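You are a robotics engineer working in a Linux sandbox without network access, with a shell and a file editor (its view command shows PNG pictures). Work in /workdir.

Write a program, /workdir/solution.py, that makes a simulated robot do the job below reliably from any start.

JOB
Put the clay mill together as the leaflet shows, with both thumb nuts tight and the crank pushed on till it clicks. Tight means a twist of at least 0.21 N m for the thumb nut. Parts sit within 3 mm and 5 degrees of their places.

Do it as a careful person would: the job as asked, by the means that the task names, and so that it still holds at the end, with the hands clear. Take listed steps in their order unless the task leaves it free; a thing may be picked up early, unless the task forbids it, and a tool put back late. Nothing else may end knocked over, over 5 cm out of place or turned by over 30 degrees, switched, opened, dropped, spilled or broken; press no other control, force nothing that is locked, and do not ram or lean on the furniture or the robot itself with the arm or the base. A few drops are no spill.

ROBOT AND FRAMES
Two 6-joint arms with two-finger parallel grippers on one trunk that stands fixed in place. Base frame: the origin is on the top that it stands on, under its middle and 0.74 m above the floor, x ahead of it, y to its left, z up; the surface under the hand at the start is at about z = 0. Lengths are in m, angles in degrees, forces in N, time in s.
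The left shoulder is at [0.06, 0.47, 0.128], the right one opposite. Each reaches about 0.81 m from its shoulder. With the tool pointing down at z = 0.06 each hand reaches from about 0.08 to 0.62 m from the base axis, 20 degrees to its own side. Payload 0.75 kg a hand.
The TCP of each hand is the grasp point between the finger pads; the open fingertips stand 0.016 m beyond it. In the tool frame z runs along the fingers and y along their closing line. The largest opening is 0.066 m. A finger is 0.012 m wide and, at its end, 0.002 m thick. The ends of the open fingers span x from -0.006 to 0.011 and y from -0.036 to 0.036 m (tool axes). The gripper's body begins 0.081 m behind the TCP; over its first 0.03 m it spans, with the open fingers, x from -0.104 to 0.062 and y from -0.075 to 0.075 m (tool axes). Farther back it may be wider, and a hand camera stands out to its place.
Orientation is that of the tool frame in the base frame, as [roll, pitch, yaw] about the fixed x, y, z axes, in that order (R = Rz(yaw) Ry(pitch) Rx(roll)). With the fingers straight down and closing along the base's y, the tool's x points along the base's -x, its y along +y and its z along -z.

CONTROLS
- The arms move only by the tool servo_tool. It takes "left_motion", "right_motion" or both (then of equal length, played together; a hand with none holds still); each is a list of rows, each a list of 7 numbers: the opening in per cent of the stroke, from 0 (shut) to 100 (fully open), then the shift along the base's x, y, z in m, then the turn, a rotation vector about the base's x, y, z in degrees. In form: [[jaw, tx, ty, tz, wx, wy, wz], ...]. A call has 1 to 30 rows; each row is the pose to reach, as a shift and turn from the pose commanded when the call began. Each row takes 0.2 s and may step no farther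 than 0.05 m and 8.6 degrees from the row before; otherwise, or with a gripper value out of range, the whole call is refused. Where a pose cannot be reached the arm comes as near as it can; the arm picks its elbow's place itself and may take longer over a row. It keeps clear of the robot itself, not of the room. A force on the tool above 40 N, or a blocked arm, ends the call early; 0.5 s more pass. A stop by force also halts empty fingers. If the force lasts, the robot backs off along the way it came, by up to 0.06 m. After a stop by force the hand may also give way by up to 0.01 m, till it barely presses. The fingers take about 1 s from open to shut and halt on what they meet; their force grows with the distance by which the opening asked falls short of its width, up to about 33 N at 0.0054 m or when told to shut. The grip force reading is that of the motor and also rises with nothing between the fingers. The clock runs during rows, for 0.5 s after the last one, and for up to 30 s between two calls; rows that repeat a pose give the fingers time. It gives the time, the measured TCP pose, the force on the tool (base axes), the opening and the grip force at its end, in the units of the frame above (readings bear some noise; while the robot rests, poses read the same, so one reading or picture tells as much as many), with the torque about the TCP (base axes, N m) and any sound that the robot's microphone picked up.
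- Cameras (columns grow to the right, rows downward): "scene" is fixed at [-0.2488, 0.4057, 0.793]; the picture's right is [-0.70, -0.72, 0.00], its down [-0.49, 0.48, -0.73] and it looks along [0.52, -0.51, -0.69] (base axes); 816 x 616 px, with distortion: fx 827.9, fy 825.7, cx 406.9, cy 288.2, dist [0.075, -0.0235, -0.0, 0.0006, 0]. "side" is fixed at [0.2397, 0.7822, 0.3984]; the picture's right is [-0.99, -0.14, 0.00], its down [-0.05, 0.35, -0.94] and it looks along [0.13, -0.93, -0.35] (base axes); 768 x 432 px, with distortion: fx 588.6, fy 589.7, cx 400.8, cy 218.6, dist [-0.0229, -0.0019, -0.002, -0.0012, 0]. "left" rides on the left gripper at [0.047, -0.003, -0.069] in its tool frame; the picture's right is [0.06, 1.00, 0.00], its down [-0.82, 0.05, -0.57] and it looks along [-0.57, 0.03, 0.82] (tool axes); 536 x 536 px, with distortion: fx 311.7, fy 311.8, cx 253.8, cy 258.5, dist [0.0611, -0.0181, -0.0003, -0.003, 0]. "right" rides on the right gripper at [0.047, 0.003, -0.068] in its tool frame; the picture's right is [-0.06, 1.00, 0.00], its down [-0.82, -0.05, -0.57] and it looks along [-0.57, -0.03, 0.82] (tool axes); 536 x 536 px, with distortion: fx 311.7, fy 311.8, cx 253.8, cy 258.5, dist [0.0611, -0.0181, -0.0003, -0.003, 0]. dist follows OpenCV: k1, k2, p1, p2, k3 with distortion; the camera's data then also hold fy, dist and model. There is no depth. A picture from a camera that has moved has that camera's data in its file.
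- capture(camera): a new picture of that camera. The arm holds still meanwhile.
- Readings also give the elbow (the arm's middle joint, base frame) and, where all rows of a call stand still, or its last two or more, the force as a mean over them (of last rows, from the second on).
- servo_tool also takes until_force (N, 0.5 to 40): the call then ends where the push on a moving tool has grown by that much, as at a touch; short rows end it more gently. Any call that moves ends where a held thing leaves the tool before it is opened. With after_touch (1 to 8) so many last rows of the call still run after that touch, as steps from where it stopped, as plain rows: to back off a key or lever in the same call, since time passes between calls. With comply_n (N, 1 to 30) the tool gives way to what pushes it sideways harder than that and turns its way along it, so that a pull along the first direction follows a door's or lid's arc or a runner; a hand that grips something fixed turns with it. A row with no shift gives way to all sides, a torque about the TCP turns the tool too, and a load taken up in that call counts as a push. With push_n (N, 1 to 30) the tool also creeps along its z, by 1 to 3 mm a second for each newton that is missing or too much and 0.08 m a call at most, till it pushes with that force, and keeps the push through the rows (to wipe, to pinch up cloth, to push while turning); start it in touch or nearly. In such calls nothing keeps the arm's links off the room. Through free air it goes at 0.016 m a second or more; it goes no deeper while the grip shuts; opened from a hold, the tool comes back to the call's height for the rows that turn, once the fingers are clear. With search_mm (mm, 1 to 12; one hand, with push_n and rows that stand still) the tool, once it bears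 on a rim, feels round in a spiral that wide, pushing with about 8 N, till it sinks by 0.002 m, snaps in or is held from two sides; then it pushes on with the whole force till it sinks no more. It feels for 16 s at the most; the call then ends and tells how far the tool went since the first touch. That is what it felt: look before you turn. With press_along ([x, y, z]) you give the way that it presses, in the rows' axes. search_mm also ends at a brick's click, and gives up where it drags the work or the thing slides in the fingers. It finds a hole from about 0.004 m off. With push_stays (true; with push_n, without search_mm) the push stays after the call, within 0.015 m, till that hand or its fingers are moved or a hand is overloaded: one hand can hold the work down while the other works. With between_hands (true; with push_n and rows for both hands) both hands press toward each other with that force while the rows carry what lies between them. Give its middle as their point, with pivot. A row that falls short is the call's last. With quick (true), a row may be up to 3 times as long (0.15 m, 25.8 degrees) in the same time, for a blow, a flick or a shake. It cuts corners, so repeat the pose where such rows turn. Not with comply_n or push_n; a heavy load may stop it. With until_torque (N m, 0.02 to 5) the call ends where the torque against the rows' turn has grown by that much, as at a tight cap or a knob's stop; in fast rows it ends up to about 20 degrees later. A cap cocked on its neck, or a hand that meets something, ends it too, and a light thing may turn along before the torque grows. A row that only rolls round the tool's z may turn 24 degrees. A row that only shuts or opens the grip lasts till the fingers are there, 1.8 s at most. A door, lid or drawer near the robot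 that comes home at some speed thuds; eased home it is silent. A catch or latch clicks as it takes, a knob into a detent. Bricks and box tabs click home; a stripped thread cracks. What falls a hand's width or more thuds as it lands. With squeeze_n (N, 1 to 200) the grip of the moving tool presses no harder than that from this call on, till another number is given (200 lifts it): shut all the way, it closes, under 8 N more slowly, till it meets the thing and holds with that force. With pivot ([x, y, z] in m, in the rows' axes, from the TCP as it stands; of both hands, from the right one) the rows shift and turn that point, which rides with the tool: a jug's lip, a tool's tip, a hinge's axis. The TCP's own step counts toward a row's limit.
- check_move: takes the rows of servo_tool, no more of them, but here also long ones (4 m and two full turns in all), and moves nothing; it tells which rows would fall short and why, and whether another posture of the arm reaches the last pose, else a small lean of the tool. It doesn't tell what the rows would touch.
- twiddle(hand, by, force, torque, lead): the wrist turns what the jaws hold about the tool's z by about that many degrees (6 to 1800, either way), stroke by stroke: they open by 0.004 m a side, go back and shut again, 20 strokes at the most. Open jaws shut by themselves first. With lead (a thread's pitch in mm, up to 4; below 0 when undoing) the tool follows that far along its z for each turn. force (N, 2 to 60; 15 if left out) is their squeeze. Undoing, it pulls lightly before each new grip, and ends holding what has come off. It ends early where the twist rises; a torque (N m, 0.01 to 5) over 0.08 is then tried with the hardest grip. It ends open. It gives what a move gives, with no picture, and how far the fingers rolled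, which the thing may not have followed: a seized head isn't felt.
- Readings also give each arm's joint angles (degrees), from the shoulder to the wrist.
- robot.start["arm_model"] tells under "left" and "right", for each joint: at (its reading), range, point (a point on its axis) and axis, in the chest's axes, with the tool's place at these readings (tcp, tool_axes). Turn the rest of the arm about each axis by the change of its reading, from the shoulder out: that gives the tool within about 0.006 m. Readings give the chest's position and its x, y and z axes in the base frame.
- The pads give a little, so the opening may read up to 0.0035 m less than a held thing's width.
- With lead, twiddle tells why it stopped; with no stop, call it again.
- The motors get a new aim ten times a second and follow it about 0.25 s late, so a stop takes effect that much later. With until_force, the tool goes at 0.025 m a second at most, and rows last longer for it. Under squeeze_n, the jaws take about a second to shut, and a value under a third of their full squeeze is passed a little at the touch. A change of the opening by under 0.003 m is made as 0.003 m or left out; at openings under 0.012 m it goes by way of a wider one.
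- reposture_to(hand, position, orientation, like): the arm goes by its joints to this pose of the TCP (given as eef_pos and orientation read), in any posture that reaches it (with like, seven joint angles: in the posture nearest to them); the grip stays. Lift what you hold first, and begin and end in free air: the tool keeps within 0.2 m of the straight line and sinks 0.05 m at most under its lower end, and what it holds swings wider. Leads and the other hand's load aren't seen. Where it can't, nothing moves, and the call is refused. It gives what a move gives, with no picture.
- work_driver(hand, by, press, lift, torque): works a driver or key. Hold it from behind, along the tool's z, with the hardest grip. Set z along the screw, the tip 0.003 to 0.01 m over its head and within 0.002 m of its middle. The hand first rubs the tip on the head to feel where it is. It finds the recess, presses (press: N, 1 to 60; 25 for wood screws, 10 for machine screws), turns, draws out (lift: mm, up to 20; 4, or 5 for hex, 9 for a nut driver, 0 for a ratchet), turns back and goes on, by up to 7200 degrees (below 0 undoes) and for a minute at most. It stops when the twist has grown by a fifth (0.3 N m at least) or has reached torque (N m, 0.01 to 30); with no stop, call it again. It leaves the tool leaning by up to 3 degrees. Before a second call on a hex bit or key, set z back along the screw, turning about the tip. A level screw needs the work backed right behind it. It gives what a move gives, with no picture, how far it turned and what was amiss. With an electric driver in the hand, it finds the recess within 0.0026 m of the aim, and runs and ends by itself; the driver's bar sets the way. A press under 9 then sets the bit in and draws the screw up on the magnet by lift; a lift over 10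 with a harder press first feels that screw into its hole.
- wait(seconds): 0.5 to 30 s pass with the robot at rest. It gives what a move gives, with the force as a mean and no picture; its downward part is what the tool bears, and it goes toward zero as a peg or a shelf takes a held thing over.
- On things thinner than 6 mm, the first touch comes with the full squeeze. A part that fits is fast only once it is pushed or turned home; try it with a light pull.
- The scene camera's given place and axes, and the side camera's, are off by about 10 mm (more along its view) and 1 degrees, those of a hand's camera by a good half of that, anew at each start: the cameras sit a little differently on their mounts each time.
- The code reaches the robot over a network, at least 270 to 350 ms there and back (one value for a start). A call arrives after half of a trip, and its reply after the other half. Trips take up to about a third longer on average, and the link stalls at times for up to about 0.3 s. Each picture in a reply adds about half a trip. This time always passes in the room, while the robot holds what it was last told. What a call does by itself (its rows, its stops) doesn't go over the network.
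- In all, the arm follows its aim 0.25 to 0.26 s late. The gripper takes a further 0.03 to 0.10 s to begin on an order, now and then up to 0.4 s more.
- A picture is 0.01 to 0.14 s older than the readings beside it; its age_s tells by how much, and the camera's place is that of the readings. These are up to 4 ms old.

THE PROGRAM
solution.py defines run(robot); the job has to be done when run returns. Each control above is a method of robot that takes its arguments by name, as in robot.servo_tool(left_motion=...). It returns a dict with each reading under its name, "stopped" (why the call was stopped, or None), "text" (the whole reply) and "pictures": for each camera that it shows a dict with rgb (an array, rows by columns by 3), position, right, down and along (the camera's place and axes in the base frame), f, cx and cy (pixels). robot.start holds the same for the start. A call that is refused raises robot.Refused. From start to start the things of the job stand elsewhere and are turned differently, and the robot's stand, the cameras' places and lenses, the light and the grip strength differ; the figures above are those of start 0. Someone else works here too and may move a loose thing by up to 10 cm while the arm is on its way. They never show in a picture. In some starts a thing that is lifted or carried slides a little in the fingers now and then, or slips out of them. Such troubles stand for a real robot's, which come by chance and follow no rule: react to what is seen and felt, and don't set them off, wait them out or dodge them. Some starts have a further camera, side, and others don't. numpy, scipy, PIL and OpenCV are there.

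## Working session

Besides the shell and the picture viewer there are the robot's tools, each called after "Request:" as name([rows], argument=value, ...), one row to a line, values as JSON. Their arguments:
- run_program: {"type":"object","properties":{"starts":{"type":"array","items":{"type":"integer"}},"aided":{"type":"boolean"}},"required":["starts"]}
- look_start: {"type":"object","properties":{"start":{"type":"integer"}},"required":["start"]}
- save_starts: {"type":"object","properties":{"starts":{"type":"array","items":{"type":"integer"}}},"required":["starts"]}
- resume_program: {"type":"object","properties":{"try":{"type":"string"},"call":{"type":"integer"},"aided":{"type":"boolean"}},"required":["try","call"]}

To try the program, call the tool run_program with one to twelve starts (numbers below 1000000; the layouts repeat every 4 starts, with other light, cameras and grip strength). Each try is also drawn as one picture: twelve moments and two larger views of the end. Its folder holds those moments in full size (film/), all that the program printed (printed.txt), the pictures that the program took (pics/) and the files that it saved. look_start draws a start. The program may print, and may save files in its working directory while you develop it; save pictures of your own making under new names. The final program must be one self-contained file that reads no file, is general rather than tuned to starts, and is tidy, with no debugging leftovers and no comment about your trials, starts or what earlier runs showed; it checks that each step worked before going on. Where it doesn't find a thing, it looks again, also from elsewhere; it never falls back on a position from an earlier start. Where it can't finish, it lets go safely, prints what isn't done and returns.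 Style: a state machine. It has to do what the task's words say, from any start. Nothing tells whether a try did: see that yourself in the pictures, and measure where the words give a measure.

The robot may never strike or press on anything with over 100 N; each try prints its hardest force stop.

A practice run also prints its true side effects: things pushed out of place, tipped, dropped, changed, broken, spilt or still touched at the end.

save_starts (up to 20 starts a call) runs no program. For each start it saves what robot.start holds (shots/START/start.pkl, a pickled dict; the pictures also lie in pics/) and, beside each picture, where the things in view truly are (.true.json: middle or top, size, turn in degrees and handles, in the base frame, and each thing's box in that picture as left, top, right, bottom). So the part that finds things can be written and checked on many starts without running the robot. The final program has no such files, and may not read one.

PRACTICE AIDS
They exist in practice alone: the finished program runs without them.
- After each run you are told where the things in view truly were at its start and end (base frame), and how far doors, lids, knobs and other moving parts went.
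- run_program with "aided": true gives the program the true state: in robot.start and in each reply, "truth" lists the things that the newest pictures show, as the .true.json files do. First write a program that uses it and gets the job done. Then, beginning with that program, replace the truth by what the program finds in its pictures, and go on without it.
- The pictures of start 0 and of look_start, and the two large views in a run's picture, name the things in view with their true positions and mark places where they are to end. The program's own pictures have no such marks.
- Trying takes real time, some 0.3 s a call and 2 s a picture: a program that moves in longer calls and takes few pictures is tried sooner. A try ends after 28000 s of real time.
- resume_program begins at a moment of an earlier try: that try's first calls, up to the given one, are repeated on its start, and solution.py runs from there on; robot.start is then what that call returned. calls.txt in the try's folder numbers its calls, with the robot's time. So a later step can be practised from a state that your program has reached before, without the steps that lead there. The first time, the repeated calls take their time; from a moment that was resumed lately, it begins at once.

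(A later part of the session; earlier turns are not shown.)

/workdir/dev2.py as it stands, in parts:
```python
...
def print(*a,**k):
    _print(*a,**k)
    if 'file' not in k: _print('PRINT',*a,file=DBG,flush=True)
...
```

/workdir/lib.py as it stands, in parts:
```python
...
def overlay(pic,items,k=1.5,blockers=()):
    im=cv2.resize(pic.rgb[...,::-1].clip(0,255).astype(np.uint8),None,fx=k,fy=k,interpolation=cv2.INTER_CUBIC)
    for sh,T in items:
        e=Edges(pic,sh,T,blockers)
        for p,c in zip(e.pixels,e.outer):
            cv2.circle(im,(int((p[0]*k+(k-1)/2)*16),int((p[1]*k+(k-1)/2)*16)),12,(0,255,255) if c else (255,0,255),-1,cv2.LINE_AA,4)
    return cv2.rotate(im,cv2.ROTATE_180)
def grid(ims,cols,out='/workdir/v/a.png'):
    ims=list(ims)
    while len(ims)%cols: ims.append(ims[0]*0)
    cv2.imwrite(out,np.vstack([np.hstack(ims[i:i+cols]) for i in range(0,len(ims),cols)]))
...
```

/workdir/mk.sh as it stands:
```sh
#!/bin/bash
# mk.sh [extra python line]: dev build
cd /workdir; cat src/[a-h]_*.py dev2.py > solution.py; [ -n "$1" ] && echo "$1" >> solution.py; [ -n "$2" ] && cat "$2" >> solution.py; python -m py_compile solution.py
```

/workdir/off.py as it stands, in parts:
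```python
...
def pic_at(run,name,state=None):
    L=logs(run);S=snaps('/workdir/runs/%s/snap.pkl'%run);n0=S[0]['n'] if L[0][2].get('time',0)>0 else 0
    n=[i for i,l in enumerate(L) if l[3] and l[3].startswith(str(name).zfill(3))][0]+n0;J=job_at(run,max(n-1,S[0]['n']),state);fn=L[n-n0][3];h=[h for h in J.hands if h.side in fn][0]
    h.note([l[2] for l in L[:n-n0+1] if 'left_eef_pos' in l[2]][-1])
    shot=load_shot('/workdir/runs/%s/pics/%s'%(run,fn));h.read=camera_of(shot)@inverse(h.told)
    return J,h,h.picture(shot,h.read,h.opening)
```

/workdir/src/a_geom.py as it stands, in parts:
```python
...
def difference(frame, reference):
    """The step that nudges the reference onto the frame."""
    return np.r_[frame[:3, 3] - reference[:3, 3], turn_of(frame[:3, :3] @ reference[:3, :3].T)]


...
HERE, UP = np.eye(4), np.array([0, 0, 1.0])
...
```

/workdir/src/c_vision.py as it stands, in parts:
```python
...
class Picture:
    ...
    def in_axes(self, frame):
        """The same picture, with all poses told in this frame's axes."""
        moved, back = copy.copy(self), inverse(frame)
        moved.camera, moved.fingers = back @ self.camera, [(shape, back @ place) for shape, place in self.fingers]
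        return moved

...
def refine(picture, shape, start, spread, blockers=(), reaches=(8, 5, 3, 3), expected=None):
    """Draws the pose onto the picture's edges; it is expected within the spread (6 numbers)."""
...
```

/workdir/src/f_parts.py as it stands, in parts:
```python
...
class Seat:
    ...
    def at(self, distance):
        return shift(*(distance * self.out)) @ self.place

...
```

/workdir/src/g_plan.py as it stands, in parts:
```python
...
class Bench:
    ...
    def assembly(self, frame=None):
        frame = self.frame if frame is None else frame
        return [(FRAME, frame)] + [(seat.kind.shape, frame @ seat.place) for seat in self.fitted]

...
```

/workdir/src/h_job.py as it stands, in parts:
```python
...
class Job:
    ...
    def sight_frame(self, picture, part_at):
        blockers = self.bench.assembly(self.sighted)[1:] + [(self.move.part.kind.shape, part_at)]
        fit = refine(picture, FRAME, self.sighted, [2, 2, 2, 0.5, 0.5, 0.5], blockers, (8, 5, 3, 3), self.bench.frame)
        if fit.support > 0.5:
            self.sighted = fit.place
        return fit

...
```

```bash
cd /workdir; sed -n 331,700p src/h_*.py; cat dev2.py
```

```text
        hand, seat = self.hand, self.move.seat
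        self.sighted, self.tight, hand.clicked = self.bench.frame, False, False
        if seat.kind is NUT:
            self.held = self.held @ spin(z=-WRIST_STROKE - hand.joints(self.tool_for(seat.place))[5])
        gate = shift(*seat.gate) @ seat.place
        self.go(self.tool_for(gate))
        self.sight()
        if seat.kind.rolls:
            hand.settle(self.tool_for(gate), 1.5, 8)
        aside = seat.gate - seat.out * (seat.gate @ seat.out)
        hand.move(self.tool_for(shift(*aside) @ seat.at(seat.entry + 10)), 8)
        return State.INSERT

    def distance(self, home, out):
        return float(((self.hand.tool @ self.held)[:3, 3] - home[:3, 3]) @ out)

    def feed(self, home, out, idle, goal, force, patience):
        """Moves the part toward home, circling, with this force at most: till the goal, or till it goes no farther."""
        hand, stalled = self.hand, 0
        distance = self.distance(home, out)
        for _ in range(30):
            if distance <= goal or stalled >= patience:
                break
            press = (hand.force - idle) @ out
            step = np.clip((force - press) / STIFFNESS, -4, min(8, distance - goal + 2.5))
            radii = np.r_[[2.0 + 1.2 * stalled] * 8, 1.5, 1.0, 0.5, 0.0]
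            shares = np.minimum(np.arange(1, 13) / 6, 1)
            circle = wobble(hand.tool, radii, out)
            hand.must(hand.play([shift(*(-share * step * out)) @ tool for share, tool in zip(shares, circle)]))
            last, distance = distance, self.distance(home, out)
            pressing = (hand.force - idle) @ out > 0.6 * force
            stalled = stalled + 1 if last - distance < 0.6 and (pressing or distance < 1) else 0
        return distance

    def unload(self, out, idle):
        """Takes the push off the part, so that the hand stays where it is when it opens."""
        press = np.clip((self.hand.force - idle) @ out, 0, 40)
        self.hand.glide([shift(*(press / STIFFNESS * out)) @ self.hand.tool], 4)

    def line_up(self, offset):
        """Holds the part just outside its entry, in line with its seat."""
        seat = self.move.seat
        place = shift(*(offset[0] * np.array([1, 0, 0]) + offset[1] * np.cross(seat.out, (1, 0, 0)))) @ seat.at(seat.entry + 4)
        self.sight()
        self.hand.settle(self.tool_for(place), 0.5, 2.0, seat.out, tries=3)

    def nearest_allowed(self, held):
        """How near home a part so held can be brought before the gripper's body meets the studs."""
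        palm, assembly = apply(inverse(held), PALM_SKIN - (0, 0, 9)), self.bench.assembly(HERE)
        return next((distance for distance in range(30) if clearance(apply(self.move.seat.at(distance), palm), assembly, 5) > 2.5), 30)

    def insert(self):
        hand, seat = self.hand, self.move.seat
        for offset in ENTRY_OFFSETS:
            self.line_up(offset)
            hold = self.held
            home, out, self.idle = self.sighted @ seat.place, self.sighted[:3, :3] @ seat.out, hand.force
            if seat.kind is NUT:
                self.feed(home, out, self.idle, seat.entry - 3, 5.0, 2)
                if self.start_thread():
                    return State.TIGHTEN
            elif self.feed(home, out, self.idle, seat.entry - 5, 5.0, 4) < seat.entry - 3 and self.slide_home(home, out):
                return State.RELEASE
            self.unload(out, self.idle)
            hand.move(shift(*((seat.entry + 8 - self.distance(home, out)) * out)) @ hand.tool, 6)
            if seat.kind.rolls:
                self.note_caught_end(hold)
        raise Setback("it doesn't go into its seat")

    def slide_home(self, home, out):
        """Takes a part that is in its guides the rest of the way. A bearing hugs the posts, to clear the rollers' ends."""
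        hand, seat = self.hand, self.move.seat
        if seat.kind is CRANK:
            return self.feed(home, out, self.idle, -2, 6.0, 2) < 4
        nearest = self.nearest_allowed(self.held)
        if seat.kind in (MIDDLE_BEARING, TOP_BEARING):
            side, part = np.sign(seat.place[1, 3]), hand.tool @ self.held
            hand.must(hand.play([part @ shift(y=2.5 * side) @ spin(x=1.5 * side) @ inverse(self.held)] * 2))
        hand.glide([shift(*(-max(self.distance(home, out) - nearest - 7, 0) * out)) @ hand.tool], 5, until_force=8)
        reached = self.feed(home, out, self.idle, nearest + 0.3, 8.0, 4) < nearest + 2.5
        if not self.still_holding():
            raise Setback("it has slipped out of the fingers")
        return reached

    def note_caught_end(self, hold):
        """A roller whose end came down on a bearing has tipped in the fingers: that end lies farther out than thought."""
        self.check_hold(self.hand.look())
        tipped = (inverse(hold) @ self.held)[2, 1]
        if abs(tipped) > 0.02:
            self.held = self.held @ shift(y=1.8 * np.sign(tipped))

    def release(self):
        hand, seat = self.hand, self.move.seat
        self.unload(self.sighted[:3, :3] @ seat.out, self.idle)
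        self.let_go(hand.tool @ shift(z=-max(45, seat.gate[2] - 15)), 13 if seat.kind is CRANK else 6)
        return State.VERIFY

    # ----- The thumb nuts -----

    def roll(self, angle, stride, axis, lead=0.0, **options):
        """Turns the hand about the upright line through a point, clockwise from above; it may follow the thread."""
        start = self.hand.tool
        tools = [shift(*axis) @ shift(z=-lead * turned / 360) @ spin(z=-turned) @ shift(*-axis) @ start
                 for turned in np.linspace(0, angle, int(np.ceil(abs(angle) / stride)) + 1)[1:]]
        return self.hand.play(tools, **options)

    def wrist(self):
        return self.hand.joints(self.hand.tool)[5]

    def nut_axis(self):
        return (self.hand.tool @ self.held)[:3, 3]

    def start_thread(self):
        """One stroke under a light push, then a light pull: the nut stays put if its thread has caught."""
        hand = self.hand
        self.roll(WRIST_STROKE - self.wrist(), 8, self.nut_axis(), THREAD_LEAD)
        hand.rest()
        self.unload(UP, self.idle)
        before = hand.tool
        hand.play(wobble(shift(z=6) @ before, [2] * 6 + [1, 0.5, 0, 0]))
        if not self.still_holding():
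            raise Setback("it has slipped out of the fingers")
        if hand.tool[2, 3] - before[2, 3] < 2.5:
            hand.glide([shift(z=-6) @ hand.tool], 3)
            return True
        hand.move(shift(z=5) @ hand.tool)
        self.roll(-WRIST_STROKE - self.wrist(), 8, self.nut_axis())
        return False

    def tighten(self):
        """One stroke: lets go, turns the wrist back, takes the nut anew and turns it on."""
        hand, seat, hold = self.hand, self.move.seat, self.move.hold
        home = self.sighted @ seat.place
        if self.held is not None:
            self.unload(UP, self.idle)
        hand.grip(hold.width + 12)
        self.held = None
        over = home @ shift(z=20) @ spin(z=yaw_of(inverse(home) @ hand.tool @ inverse(hold.tool))) @ hold.tool
        hand.move(over, 8)
        hand.must(self.roll(-WRIST_STROKE - self.wrist(), 8, home[:3, 3]))
        miss, fit = self.check_seat(hand.look(), seat)
        if fit.support < 0.35:
            raise Setback("it isn't on its stud")
        nut = self.sighted @ seat.at(np.clip(miss[2], 0, seat.entry) + 1)
        self.close_on(nut @ spin(z=yaw_of(inverse(nut) @ hand.tool @ inverse(hold.tool))))
        self.idle = hand.force
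        if not self.roll(WRIST_STROKE - self.wrist(), 6, self.nut_axis(), THREAD_LEAD, until_torque=0.12):
            self.tight = self.twist_home()
        return State.RELEASE if self.tight else State.TIGHTEN

    def twist_home(self):
        """Turns on in small steps, reading the twist at rest, till it is firm or the fingers begin to slide."""
        twists = []
        while len(twists) < 14 and max(twists, default=0) < FIRM_TWIST and self.wrist() < WRIST_STROKE + 6:
            self.roll(3, 1.5, self.nut_axis())
            self.hand.rest()
            twists.append(self.hand.twist)
        return max(twists, default=0) >= FIRM_TWIST or sum(twist > ENOUGH_TWIST for twist in twists) >= 3

    # ----- The crank -----

    def from_outside(self, point, depth, leans):
        """The steadiest pose that the hand can get to with its fingertips at this point beside the frame, and one before it."""
        for lean in leans:
            tool = self.sighted @ Hold(point, 0, spin(z=90), -lean, depth).tool
            before = shift(*(self.sighted[:3, :3] @ (0, -45, 45))) @ tool
            if self.can_get_to(before, tool):
                return tool, before
        raise Setback("the hand can't get at the crank")

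    def click(self):
        """Pushes the crank's hub along the shaft with the shut fingertips, till it clicks."""
        hand, seat = self.hand, self.todo[0]
        out = self.sighted[:3, :3] @ seat.out
        hand.grip(0)
        push, before = self.from_outside(apply(seat.place, (4.5, -26.5, 0)), 0, (60, 50, 40, 30))
        self.go(before)
        hand.move(shift(*(14 * out)) @ push, 8)
        hand.settle(shift(*(10 * out)) @ push, 0.8, 2.5, out)
        self.idle = hand.force
        for _ in range(24):
            miss = difference(push, hand.tool)[:3]
            aside = miss - out * (miss @ out)
            press = (hand.force - self.idle) @ out
            if hand.clicked or press > HARDEST_PUSH or length(aside) > 6 or miss @ out > 8:
                break
            step = (1.3 if press > 3 else 0.7) * aside - 2.5 * out
            hand.must(hand.play([shift(*(share * step)) @ hand.tool for share in (0.5, 1, 1)]))
        self.unload(out, self.idle)
        hand.move(shift(*(14 * out)) @ push, 8)
        hand.move(before, 10)
        if not hand.clicked:
            raise Setback("it doesn't click")
        return State.VERIFY

    def straighten(self):
        """Takes the crank by its handle and leads it round till it hangs straight down."""
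        hand, seat = self.hand, self.todo[0]
        hand.grip(45)
        miss, _ = self.check_seat(hand.look(), seat)
        arc = [apply(seat.place @ spin(y=angle), (46, -44, 0)) for angle in np.linspace(miss[4], 0, 2 + int(abs(miss[4]) / 4))]
        tool, before = self.from_outside(arc[0], 6, (45, 35, 55))
        self.go(before)
        hand.move(tool, 8)
        hand.settle(tool, 1.0, 2.0)
        hand.grip(21)
        tools = [shift(*(self.sighted[:3, :3] @ (point - arc[0]))) @ tool for point in arc]
        hand.must(hand.play(tools))
        hand.settle(tools[-1], 0.7, 2.0)
        hand.grip(45)
        hand.move(hand.tool @ shift(z=-60), 8)
        return State.VERIFY

    # ----- Checking a fitted part -----

    def check_seat(self, picture, seat):
        """How far the part is off its seat in the frame's axes, and the fit that tells so."""
        self.sight_frame(picture, self.sighted @ seat.place)
        picture, blockers = picture.in_axes(self.sighted), self.bench.assembly(HERE)
        spread = [*(0.7 + 3 * np.abs(seat.out)), 1, 8 if seat.kind is CRANK else 1, 1]
        starts = [seat.at(distance) for distance in np.arange(0, seat.entry + 8, 6)]
        if seat.kind is CRANK:
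            starts = [start @ spin(y=angle) for start in starts[:2] for angle in sorted(range(-105, 106, 15), key=abs)]
        best = Fit(seat.place)
        for start in starts:
            fit = refine(picture, seat.kind.shape, start, spread, blockers, (8, 5, 3, 3))
            best = fit if fit.support > best.support + 0.08 and fit.shown > 0.15 else best
            if best.support > 0.8:
                break
        return difference(best.place, seat.place), best

    def verify(self):
        """Looks at the seat; in doubt, from other sides too."""
        hand, seat = self.hand, self.todo[0]

        def seated(miss):
            return abs(miss[4]) < 3 if seat.kind is CRANK else miss[2] < 2.7 and length(miss[3:]) < 3.5

        looks = [self.check_seat(hand.look(), seat)]
        if looks[0][1].support < 0.5 or not seated(looks[0][0]):
            middle = apply(self.sighted @ seat.place, seat.kind.shape.middle)
            looks += [self.check_seat(picture, seat) for picture in self.look_round(middle, (100, 140, 180), 2)]
        miss, fit = max(looks, key=lambda look: look[1].support + 0.15 * seated(look[0]))
        if fit.support < 0.35:
            self.lost_at = apply(self.sighted @ seat.place, (0, 0, 0))
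            raise Setback("it isn't in its seat")
        if seat.kind is NUT and not (self.tight and seated(miss)):
            self.tight = False
            return State.TIGHTEN
        if seat.kind is CRANK and not (hand.clicked and seated(miss)):
            return State.STRAIGHTEN if hand.clicked else State.CLICK
        if not seated(miss):
            hold = self.move.hold
            place = self.sighted @ seat.at(max(miss[2], self.nearest_allowed(inverse(hold.tool))))
            hand.grip(hold.width + 12)
            self.go(place @ hold.tool @ shift(z=-max(35, seat.gate[2] - 25)))
            self.close_on(place)
            return State.INSERT
        self.bench.fitted.append(self.todo.pop(0))
        self.lost_at = None
        return State.CHOOSE

    # ----- When things go wrong, and the end -----

    def withdraw(self):
        """Takes the hand, and what it holds, back out the way it came."""
        hand, seat = self.hand, self.move.seat
        if self.failed_in in (State.INSERT, State.TIGHTEN, State.RELEASE):
            home, out = self.sighted @ seat.place @ self.move.hold.tool, self.sighted[:3, :3] @ seat.out
            way = max(seat.entry + 10 - (hand.tool[:3, 3] - home[:3, 3]) @ out, 0)
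            hand.glide([shift(*(way * out)) @ hand.tool], 8)
            hand.glide([shift(*(self.sighted[:3, :3] @ (seat.gate - (seat.entry + 10) * seat.out))) @ hand.tool], 8)
        elif self.failed_in in (State.CLICK, State.STRAIGHTEN) or hand.tool[2, 3] < 70:
            hand.glide([hand.tool @ shift(z=-40) if self.held is None else shift(z=40) @ hand.tool], 10)

    def recover(self):
        """A part still in the hand is put back. One that is gone is looked for: in its seat, or on the table."""
        hand, move, failed_in = self.hand, self.move, self.failed_in
        hand.rest()
        if move is None or failed_in in (State.SURVEY, State.CHOOSE):
            return State.CHOOSE
        self.bench.failures[move.hand, move.hold, id(move.symmetry)] += 1
        mounted = failed_in in (State.TIGHTEN, State.RELEASE, State.CLICK, State.STRAIGHTEN)
        if self.held is not None and self.still_holding() and not mounted:
            self.withdraw()
            move.spots = move.spots or [move.origin] + self.bench.set_downs(move, move.part.kind.upright)
            return State.SET_DOWN
        dropped, self.held = self.held is not None and not mounted, None
        if dropped:
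            self.lost_at = hand.tool[:3, 3]
        elif move.part in self.bench.loose:
            self.lose(move.part)
        hand.grip(min(move.hold.width + 14, WIDEST))
        self.withdraw()
        over_seat = dropped and move.seat and length(self.lost_at[:2] - (self.bench.frame @ move.seat.place @ move.hold.tool)[:2, 3]) < 45
        if mounted or over_seat or (failed_in is State.VERIFY and self.lost_at is None):
            return State.VERIFY
        return State.SURVEY if self.bench.missing() else State.CHOOSE

    def finish(self):
        """A part still in the hand is lowered till something bears it; then the hand moves clear."""
        hand = self.hand
        hand.rest()
        if self.held is not None:
            hand.glide([shift(z=15 - hand.tool[2, 3]) @ hand.tool], 5, until_force=6)
            self.let_go(shift(z=60) @ hand.tool)
        self.go(view_of(hand, PARKED))
        return None


def run(robot):
    Job(robot).run()


import os, pickle, time, functools, traceback
np.set_printoptions(precision=2,suppress=True,linewidth=220)
class Log:
    def __init__(s,r):
        s.r=r;s.start=r.start;s.Refused=r.Refused;s.n=0;s.twists=[];s.fn='';s.t=0;s.f=open('log.pkl','wb')
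        pickle.dump(('start',{},{k:v for k,v in r.start.items() if k!='pictures'},None),s.f)
    def __getattr__(s,name):
        def f(**kw):
            s.n+=1;d=getattr(s.r,name)(**kw);fn=None;s.t=d.get('time',s.t)
            if name=='wait': s.twists.append(max(d['left_wrist_torque'][2],d['right_wrist_torque'][2]))
            if name=='capture': fn=max((x for x in os.listdir('pics') if x.endswith('.png')),key=lambda x:int(x.split('_')[0]))[:-4];s.fn=fn
            pickle.dump((name,kw,{k:v for k,v in d.items() if k!='pictures'},fn),s.f);s.f.flush()
            extra=[l for l in d['text'].split('\n') if not l.startswith(('time','left_','right_','chest','taken')) and 'allow a turn' not in l and 'so far' not in l]
            if name!='check_move' and (extra or d.get('stopped')): say('   !![%d %s]'%(s.n,name),extra or d.get('stopped'))
            if name=='check_move' and 'would fall short' in d['text']: say('   !!check',d['text'][-200:].replace('\n',' '))
            return d
        return f
DBG=open('debug.txt','w')
def say(*a): print(*a,file=DBG,flush=True)
_print=print
def print(*a,**k):
    _print(*a,**k)
    if 'file' not in k: _print('PRINT',*a,file=DBG,flush=True)
def r2(x): return round(float(x),2)
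def wrap(cls,name,after):
    f=getattr(cls,name)
    def g(self,*a,**k):
        t=time.process_time();o=f(self,*a,**k)
        try: after(self,o,time.process_time()-t,*a,**k)
        except Exception: say(traceback.format_exc())
        return o
    setattr(cls,name,g)
def snap(job,state):
    "the job's state in plain data, for resume and offline work"
    mv=job.move;b=job.bench;K=KINDS
    pp=lambda p:(K.index(p.kind),p.place,0,p.score,p.eye)
    d=dict(state=state.name,n=R.n,hands=[(h.errors,h.mount,h.told,h.wood,h.jaw,h.shoulder) for h in job.hands],hand=job.hands.index(job.hand),frame=b.frame,bare=b.bare,rests=b.rests,clicked=job.hand.clicked,
       loose=[pp(p) for p in b.loose],fitted=[LEAFLET.index(s) for s in b.fitted],todo=[LEAFLET.index(s) for s in job.todo],
       plain={k:v for k,v in vars(job).items() if isinstance(v,(np.ndarray,float,int,bool,type(None))) and k not in('move','bench')})
    if mv:
        k=mv.part.kind;d['move']=(job.hands.index(mv.hand),pp(mv.part),b.loose.index(mv.part) if mv.part in b.loose else None,mv.symmetry,(k.holds+k.spare).index(mv.hold),mv.seat and (LEAFLET.index(mv.seat) if mv.seat in LEAFLET else 13),mv.spots,0)
    pickle.dump(d,SNAP);SNAP.flush()
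def restore(job,d):
    K=KINDS
    pp=lambda t:Part(K[t[0]],t[1],t[3],t[4])
    for h,(h.errors,h.mount,h.told,h.wood,h.jaw,h.shoulder) in zip(job.hands,d['hands']): pass
    job.hand=job.hands[d['hand']];b=job.bench=Bench(job.hands,d['frame']);b.bare=d['bare'];b.loose=[pp(t) for t in d['loose']]
    b.fitted=[LEAFLET[i] for i in d['fitted']];job.todo=[LEAFLET[i] for i in d['todo']];vars(job).update(d['plain']);b.rests=d.get('rests',[]);job.hand.clicked=d.get('clicked',False)
    if 'move' in d:
        h,p,i,sym,ho,se,spot,l=d['move'];p=pp(p) if i is None else b.loose[i];k=p.kind
        job.move=Move(job.hands[h],p,sym,(k.holds+k.spare)[ho],0);job.move.seat=None if se is None else LEAFLET[se].ways_in()[ho if se==13 else 0];job.move.spots=spot
    return State[d['state']]
def snaps(path):
    f=open(path,'rb');L=[]
    while True:
        try: L.append(pickle.load(f))
        except EOFError: return L
KINDS=list(dict.fromkeys(s.kind for s in LEAFLET))
def hook(state):
    f=getattr(Job,state.name.lower())
    def g(self):
        if self.bench: snap(self,state)
        say('%s n=%d t=%.0f %s %s'%(state.name,R.n,R.t,self.todo[0].name if self.todo else '',self.hand.side));return f(self)
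    setattr(Job,state.name.lower(),g)
def off(j):
    s=j.move.seat;return difference(inverse(j.sighted)@j.hand.tool@j.held,s.place)
def desc(p): return '%s %s %d %.2f%s'%(p.kind.name[:8],p.middle.round(),yaw_of(p.place),p.score,'' if p.place[2,2]>.9 else ' UP%s'%p.place[2,:3].round())
def instrument():
    for st in State: hook(st)
    wrap(Job,'calibrate',lambda j,o,t,*a:say('  stock %.0fs'%t,j.bench.frame[:2,3],r2(yaw_of(j.bench.frame)),'missing',[k.name for k in j.bench.missing()],'; '.join(map(desc,j.bench.loose))))
    wrap(Job,'examine',lambda j,o,t,p:say('  examine %.0fs'%t,R.fn,desc(p),'->',LAST['lying'] and desc(LAST['lying'])))
    wrap(Job,'choose',lambda j,o,t:o is State.APPROACH and say('  chose %.1fs'%t,j.move.hand.side,j.move.part.middle.round(),'ease',r2(j.move.ease),'lean',r2(np.degrees(np.arccos(-j.move.tool[2,2].clip(-1,1)))),'yaw',round(yaw_of(j.move.tool@DOWN)),'w',j.move.hold.width,'spot',[(x[:2,3].round(),x[2,:3].round(1)) for x in j.move.spots[:1]]))
    wrap(Job,'approach',lambda j,o,t:say('  again',R.fn,o.name,j.move.part.middle,r2(yaw_of(j.move.part.place)),'score',LAST.get('score')))
    wrap(Job,'last_look',lambda j,o,t:say('  there',R.fn,j.move.part.middle,r2(yaw_of(j.move.part.place)),'support',LAST.get('seek')))
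    wrap(Job,'check_hold',lambda j,o,t,*a:say('  hold',R.fn,r2(o.support),r2(o.shown),'open',r2(j.hand.opening),difference(j.held,inverse(j.move.hold.tool))))
    wrap(Job,'sight_frame',lambda j,o,t,*a:say('  sight',r2(o.support),r2(o.shown),'frame',difference(j.sighted@j.move.seat.place,j.bench.frame@j.move.seat.place),*(() if j.held is None else ('off',off(j)))))
    wrap(Job,'line_up',lambda j,o,t,x:say('  lined',x,off(j),j.hand.force))
    wrap(Job,'feed',lambda j,o,t,home,out,idle,goal,force,p:say('  feed to',r2(goal),'->',r2(o),'n',R.n,difference(j.hand.tool@j.held,home),'F',j.hand.force-idle))
    wrap(Job,'check_seat',lambda j,o,t,*a:say('  seat',R.fn,o[0],r2(o[1].support),r2(o[1].shown)))
    wrap(Job,'roll',lambda j,o,t,a,*b,**k:abs(a)>4 and say('  roll',round(a),o,'j6',r2(j.wrist()),j.held is not None and off(j)[:3],j.hand.force,j.hand.twist,r2(j.hand.opening)))
    wrap(Job,'twist_home',lambda j,o,t:say('  twist',o,R.twists[-16:]))
    wrap(Job,'click',lambda j,o,t:say('  clicked'))
    def keep(name,key,f):
        g=globals()[name]
        def h(*a,**k):
            o=g(*a,**k);LAST[key]=f(o);return o
        globals()[name]=h
    keep('seek','seek',lambda o:r2(o.support));keep('match_part','score',lambda o:o and r2(o.score));keep('best_lying','lying',lambda o:o)
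    go=Job.go
    def dropping(j,goal):
        key=14-len(j.todo)
        if j.held is not None and DROPS.get(key):
            share,tilt=DROPS[key].pop(0);h=j.hand;w=j.way_to(goal);tools=[t for a,b in zip([h.tool]+w,w) for t in between(a,b,22,6)]
            if share>=0:
                h.play(tools[:max(1,int(share*len(tools)))])
                if tilt: h.glide([h.tool@spin(y=tilt)] if h.reaches(h.tool@spin(y=tilt)) else [h.tool@spin(y=-tilt)])
                h.grip(WIDEST);h.grip(0);say('  DEV DROP',h.tool[:3,3]);raise Setback('dev drop')
        return go(j,goal)
    Job.go=dropping
DROPS={}
LAST={}
RESUME=None
def run(robot):
    global R,SNAP
    R=Log(robot);SNAP=open('snap.pkl','wb');instrument()
    try:
        if RESUME:
            d=[d for d in snaps('/workdir/runs/%s/snap.pkl'%RESUME[0]) if d['n']==RESUME[1]][-1];R.n=d['n']
            if 'left' not in R.start.get('pictures',{}) or 'right' not in R.start.get('pictures',{}) or 'arm_model' not in R.start:
                st=pickle.load(open('/workdir/shots/0/start.pkl','rb'));R.start={**st,**{k:v for k,v in R.start.items() if k!='pictures'}}
                if 'left_eef_pos' not in robot.start: R.start.update({k:v for k,v in robot.wait(seconds=0.5).items() if k!='pictures'})
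            job=Job(R);st=restore(job,d)
            (globals().get('experiment') or Job.run)(job,st)
        else: Job(R).run()
    except Exception: print(traceback.format_exc())
    print('calls',R.n,'time',R.t,'cpu',round(time.process_time()))
```

```bash
cd /workdir; cat off.py lib.py ev3.py; grep -n -A12 "INSERT.*feed guide" runs/014_start2/debug.txt | head -40
```

```text
from lib import *
import os
src=open('/workdir/dev2.py').read()
exec(src[src.index('def restore'):src.index('def hook')])
def logs(run):
    f=open('/workdir/runs/%s/log.pkl'%run,'rb');L=[]
    while True:
        try: L.append(pickle.load(f))
        except EOFError: return L
class Rb: pass
def job_at(run,n,state=None):
    "job restored at the last snapshot up to call n; hands as read at call n"
    L=logs(run);st=pickle.load(open('/workdir/shots/0/start.pkl','rb'));r=Rb();r.start=st;J=Job(r)
    S=snaps('/workdir/runs/%s/snap.pkl'%run);n0=S[0]['n'] if L[0][2].get('time',0)>0 else 0
    d=[d for d in S if d['n']<=n and (state is None or d['state']==state)][-1];restore(J,d)
    last=[l[2] for l in L[:n-n0+1] if 'left_eef_pos' in l[2]][-1]
    for h in J.hands: h.note(last)
    J.L=L;J.run_=run;J.n0=n0
    return J
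def pic_at(run,name,state=None):
    L=logs(run);S=snaps('/workdir/runs/%s/snap.pkl'%run);n0=S[0]['n'] if L[0][2].get('time',0)>0 else 0
    n=[i for i,l in enumerate(L) if l[3] and l[3].startswith(str(name).zfill(3))][0]+n0;J=job_at(run,max(n-1,S[0]['n']),state);fn=L[n-n0][3];h=[h for h in J.hands if h.side in fn][0]
    h.note([l[2] for l in L[:n-n0+1] if 'left_eef_pos' in l[2]][-1])
    shot=load_shot('/workdir/runs/%s/pics/%s'%(run,fn));h.read=camera_of(shot)@inverse(h.told)
    return J,h,h.picture(shot,h.read,h.opening)
import glob,json,pickle,time,sys,os
for f in sorted(glob.glob('/workdir/src/[a-h]_*.py')): exec(compile(open(f).read(),f,'exec'))
np.set_printoptions(precision=2,suppress=True,linewidth=200)
def load_shot(path):
    c=json.load(open(path+'.json'));c['rgb']=cv2.imread(path+'.png')[...,::-1].copy();return c
def load_run(run):
    L=pickle.load(open(run+'/log.pkl','rb'));st=dict(L[0][2]);st['pictures']={s:load_shot(run+'/pics/000_'+s) for s in ('left','right')}
    out=[];last=st
    for name,kw,d,fn in L[1:]:
        if 'left_eef_pos' in d: last=d
        if fn: s=fn[4:];out.append((s,load_shot(run+'/pics/'+fn),last[s+'_gripper_width']*1000,fn,last))
    return st,out
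def overlay(pic,items,k=1.5,blockers=()):
    im=cv2.resize(pic.rgb[...,::-1].clip(0,255).astype(np.uint8),None,fx=k,fy=k,interpolation=cv2.INTER_CUBIC)
    for sh,T in items:
        e=Edges(pic,sh,T,blockers)
        for p,c in zip(e.pixels,e.outer):
            cv2.circle(im,(int((p[0]*k+(k-1)/2)*16),int((p[1]*k+(k-1)/2)*16)),12,(0,255,255) if c else (255,0,255),-1,cv2.LINE_AA,4)
    return cv2.rotate(im,cv2.ROTATE_180)
def grid(ims,cols,out='/workdir/v/a.png'):
    ims=list(ims)
    while len(ims)%cols: ims.append(ims[0]*0)
    cv2.imwrite(out,np.vstack([np.hstack(ims[i:i+cols]) for i in range(0,len(ims),cols)]))
SH={'brass bearing':bearing_shape('brass',22,False,True),'middle bearing':bearing_shape('white',38,True,True),'top bearing':bearing_shape('orange',32,True,False),'bridge bar':bar_shape(),'thumb nut':nut_shape(),'drive roller':roller_shape('steel',True),'top roller':roller_shape('white',False),'feed guide':guide_shape(),'crank':crank_shape()}
def true_pose(t):
    n=t['name'];c=np.array(t['centre'])*1000;y=t['yaw']
    if 'roller' in n or n=='crank':
        if n=='top roller': y=wrapped(y,180)
        R=spin(z=y)
    else: R=spin(z=y+90)
    return shift(*c)@R@shift(*-SH[n].middle)
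def truths(run):
    L=pickle.load(open(run+'/log.pkl','rb'));out=[]
    for l in L:
        for t in l[2].get('truth',[]):
            if t['name'] in SH and not any(n==t['name'] and length(T[:2,3]-true_pose(t)[:2,3])<5 for n,T in out): out.append((t['name'],true_pose(t)))
    return out
def pictures008(run):
    E,M,F,wood,told=pickle.load(open('/workdir/t1.pkl','rb'))[run];st,shots=load_run(run);K={s:Kinematics(st,s) for s in ('left','right')}
    for i,s in enumerate(K): K[s].errors=E[i];K[s].mount=M[i]
    for x in shots:
        s=x[0];T=K[s].true(camera_of(x[1])@inverse(told[s]));p=Picture(x[1],wood[s],T@K[s].mount,fingers_at(T,x[2]));p.name=x[3];p.frame=F
        yield p
from off import *
import re,sys
for run in sys.argv[1:]:
    A=[];V=[];H=[];T=[]
    for line in open('runs/%s/debug.txt'%run):
        m=re.match(r'  (again|seat|there) (\d+)_',line)
        if not m: continue
        J,h,p=pic_at(run,m[2],{'again':'APPROACH','there':'GRASP','seat':'VERIFY'}[m[1]]);J.hand=h;mv=J.move;k=mv.part.kind;nm=k.name[:2]+k.name.split()[-1][0]
        if m[1]=='again':
            if k.rolls: mv.part.place[2,3]=26
            s=match_part(p,k,mv.part.place,mv.part.middle,J.bench.things(mv.part),60,close=True);A.append('%s%2.0f'%(nm,100*s.score if s else 0))
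        elif m[1]=='there':
            if k.rolls and mv.part.place[2,3]<22: continue
            h.look=lambda:p;before=mv.part.place
            try: J.last_look();T.append('%s%.1f'%(nm,length(difference(mv.part.place,before)[:3])))
            except Setback: T.append(nm+'FAIL')
        else:
            seat=J.todo[0];miss,fit=J.check_seat(p,seat);o='%s%2.0f z%.1f'%(nm,100*fit.support,miss[2])
            i=LEAFLET.index(seat)
            nxt=[s for s in LEAFLET[i+1:] if s.place[1,3]==seat.place[1,3] or s.kind.rolls][:1]
            J.bench.fitted.append(seat)
            for s in nxt:
                miss,fit=J.check_seat(p,s);o+=' (no %s %2.0f z%.0f)'%(s.name[:2]+s.kind.name.split()[-1][0],100*fit.support,miss[2])
            V.append(o)
    print(run);print('  A',*A);print('  T',*T);print('  V',' | '.join(V),flush=True)
495:INSERT n=1411 t=3662 feed guide right
496-  hold 1488_right 0.7 0.35 open 2.0 [-1.59  0.05  1.75  1.16  2.53  0.15]
497-  sight 0.78 0.22 frame [-0.12  1.06  2.05  0.34  0.54 -0.04] off [-21.25   0.13  19.4   -0.11  -0.62  -0.09]
498-  lined (0, 0) [ 1.1   1.39 13.51  0.47  0.08 -0.41] [-0.3  2.  -0.9]
499-  feed to 3.8 -> 2.29 n 1422 [ 1.95  0.4   2.28  0.57  0.12 -0.58] F [ 0.5 -3.3 -0.3]
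500-  feed to 0.3 -> 0.13 n 1427 [ 2.09  0.51  0.12  0.65 -0.08 -0.41] F [-3.1 -6.5 11.5]
501-RELEASE n=1427 t=3713 feed guide right
502-VERIFY n=1431 t=3721 feed guide right
503-  seat 1509_right [-0.02 -0.36  1.07  0.51  0.55  0.36] 0.51 0.69
504-CHOOSE n=1432 t=3721 crank right
505-  chose 0.1s right [ 502. -160.   10.] ease 27.53 lean 30.0 yaw 91 w 20 spot []
506-APPROACH n=1433 t=3721 crank right
507-  again 1518_right GRASP [ 500.16 -159.12    8.97] 0.89 score 0.75
```

```bash
cd /workdir; export OPENBLAS_NUM_THREADS=1; cat > t16.py <<'E'
from off import *
J,h,p=pic_at('014_start2',1509,'VERIFY');J.hand=h;seat=J.todo[0]
J.sight_frame(p,J.sighted@seat.place)
pic,bl=p.in_axes(J.sighted),J.bench.assembly(HERE)
ims=[]
for d in (0,6,12):
    fit=refine(pic,seat.kind.shape,seat.at(d),[.7,.7,3.7,1,1,1],bl,(8,5,3,3));print(d,difference(fit.place,seat.place),fit.support,fit.shown)
    ims.append(overlay(pic,[(seat.kind.shape,fit.place)],1.3,bl))
grid(ims[:2],2)
for l in J.L:
    if l[3] and l[3].startswith('1509'): print([t for t in l[2]['truth'] if 'guide' in t['name']])
E
python t16.py
```

```text
0 [ 0.16 -0.38  1.03  0.59  0.67  0.46] 0.4776003581649332 0.6780487804878049
6 [-0.53 -0.92  7.    0.06 -3.03  0.08] 0.6201957075684646 0.6656151419558359
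12 [-0.08 -0.14 10.43  2.62  0.36  0.17] 0.2603361840546913 0.6469673405909798
[{'name': 'feed guide', 'centre': [0.233, -0.01, 0.094], 'size': [0.126, 0.054, 0.018], 'yaw': -90.0, 'tilt': 0, 'foot_top_z': [0.085, 0.103]}]
```

View /workdir/v/a.png

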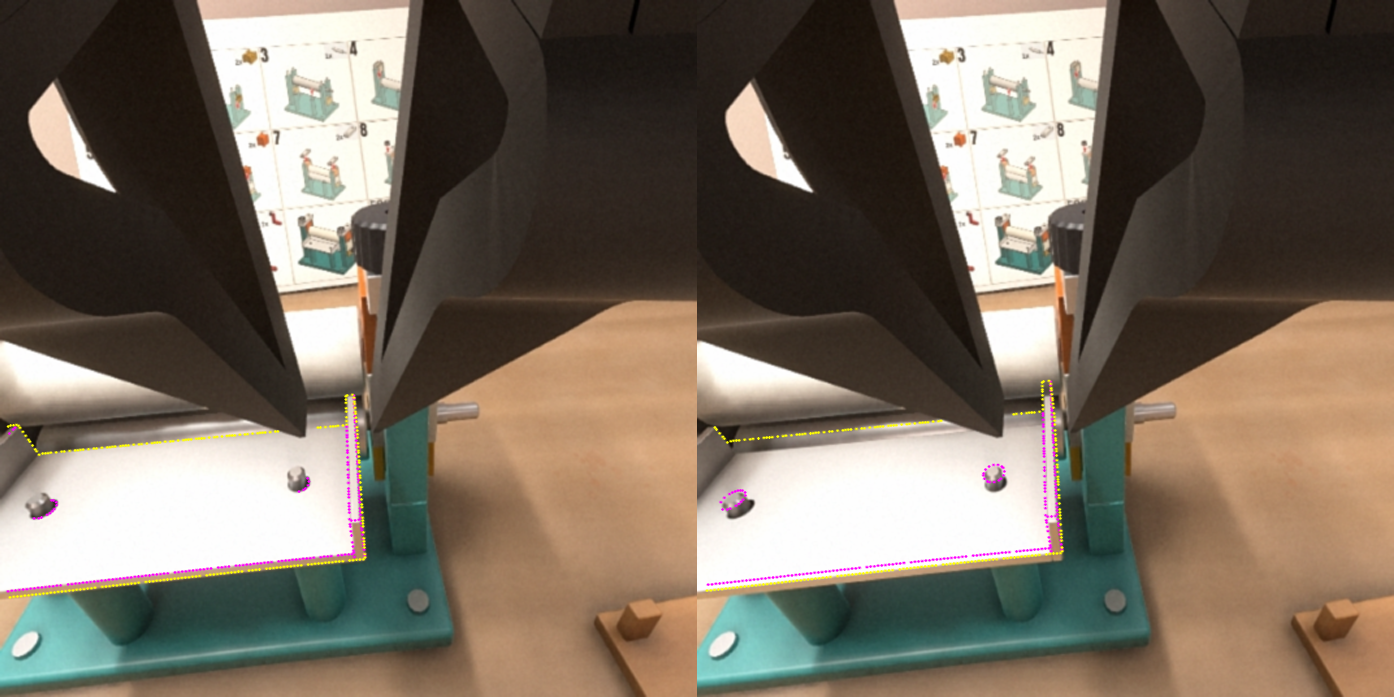

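```bash
cd /workdir; sed -i 's/fit.support > best.support + 0.08 and fit.shown > 0.15/fit.support > best.support + 0.15 and fit.shown > 0.15/' src/h_job.py; sed -i 's/^BEARINGS, LARGE = .*/LARGE = [DRIVE_ROLLER, TOP_ROLLER, GUIDE, CRANK]/' src/f_parts.py; grep -n BEARINGS src/*.py *.py | grep -v "^solution" | head; ./mk.sh; cp -r src bak/src_017
```

```text
(no output)
```

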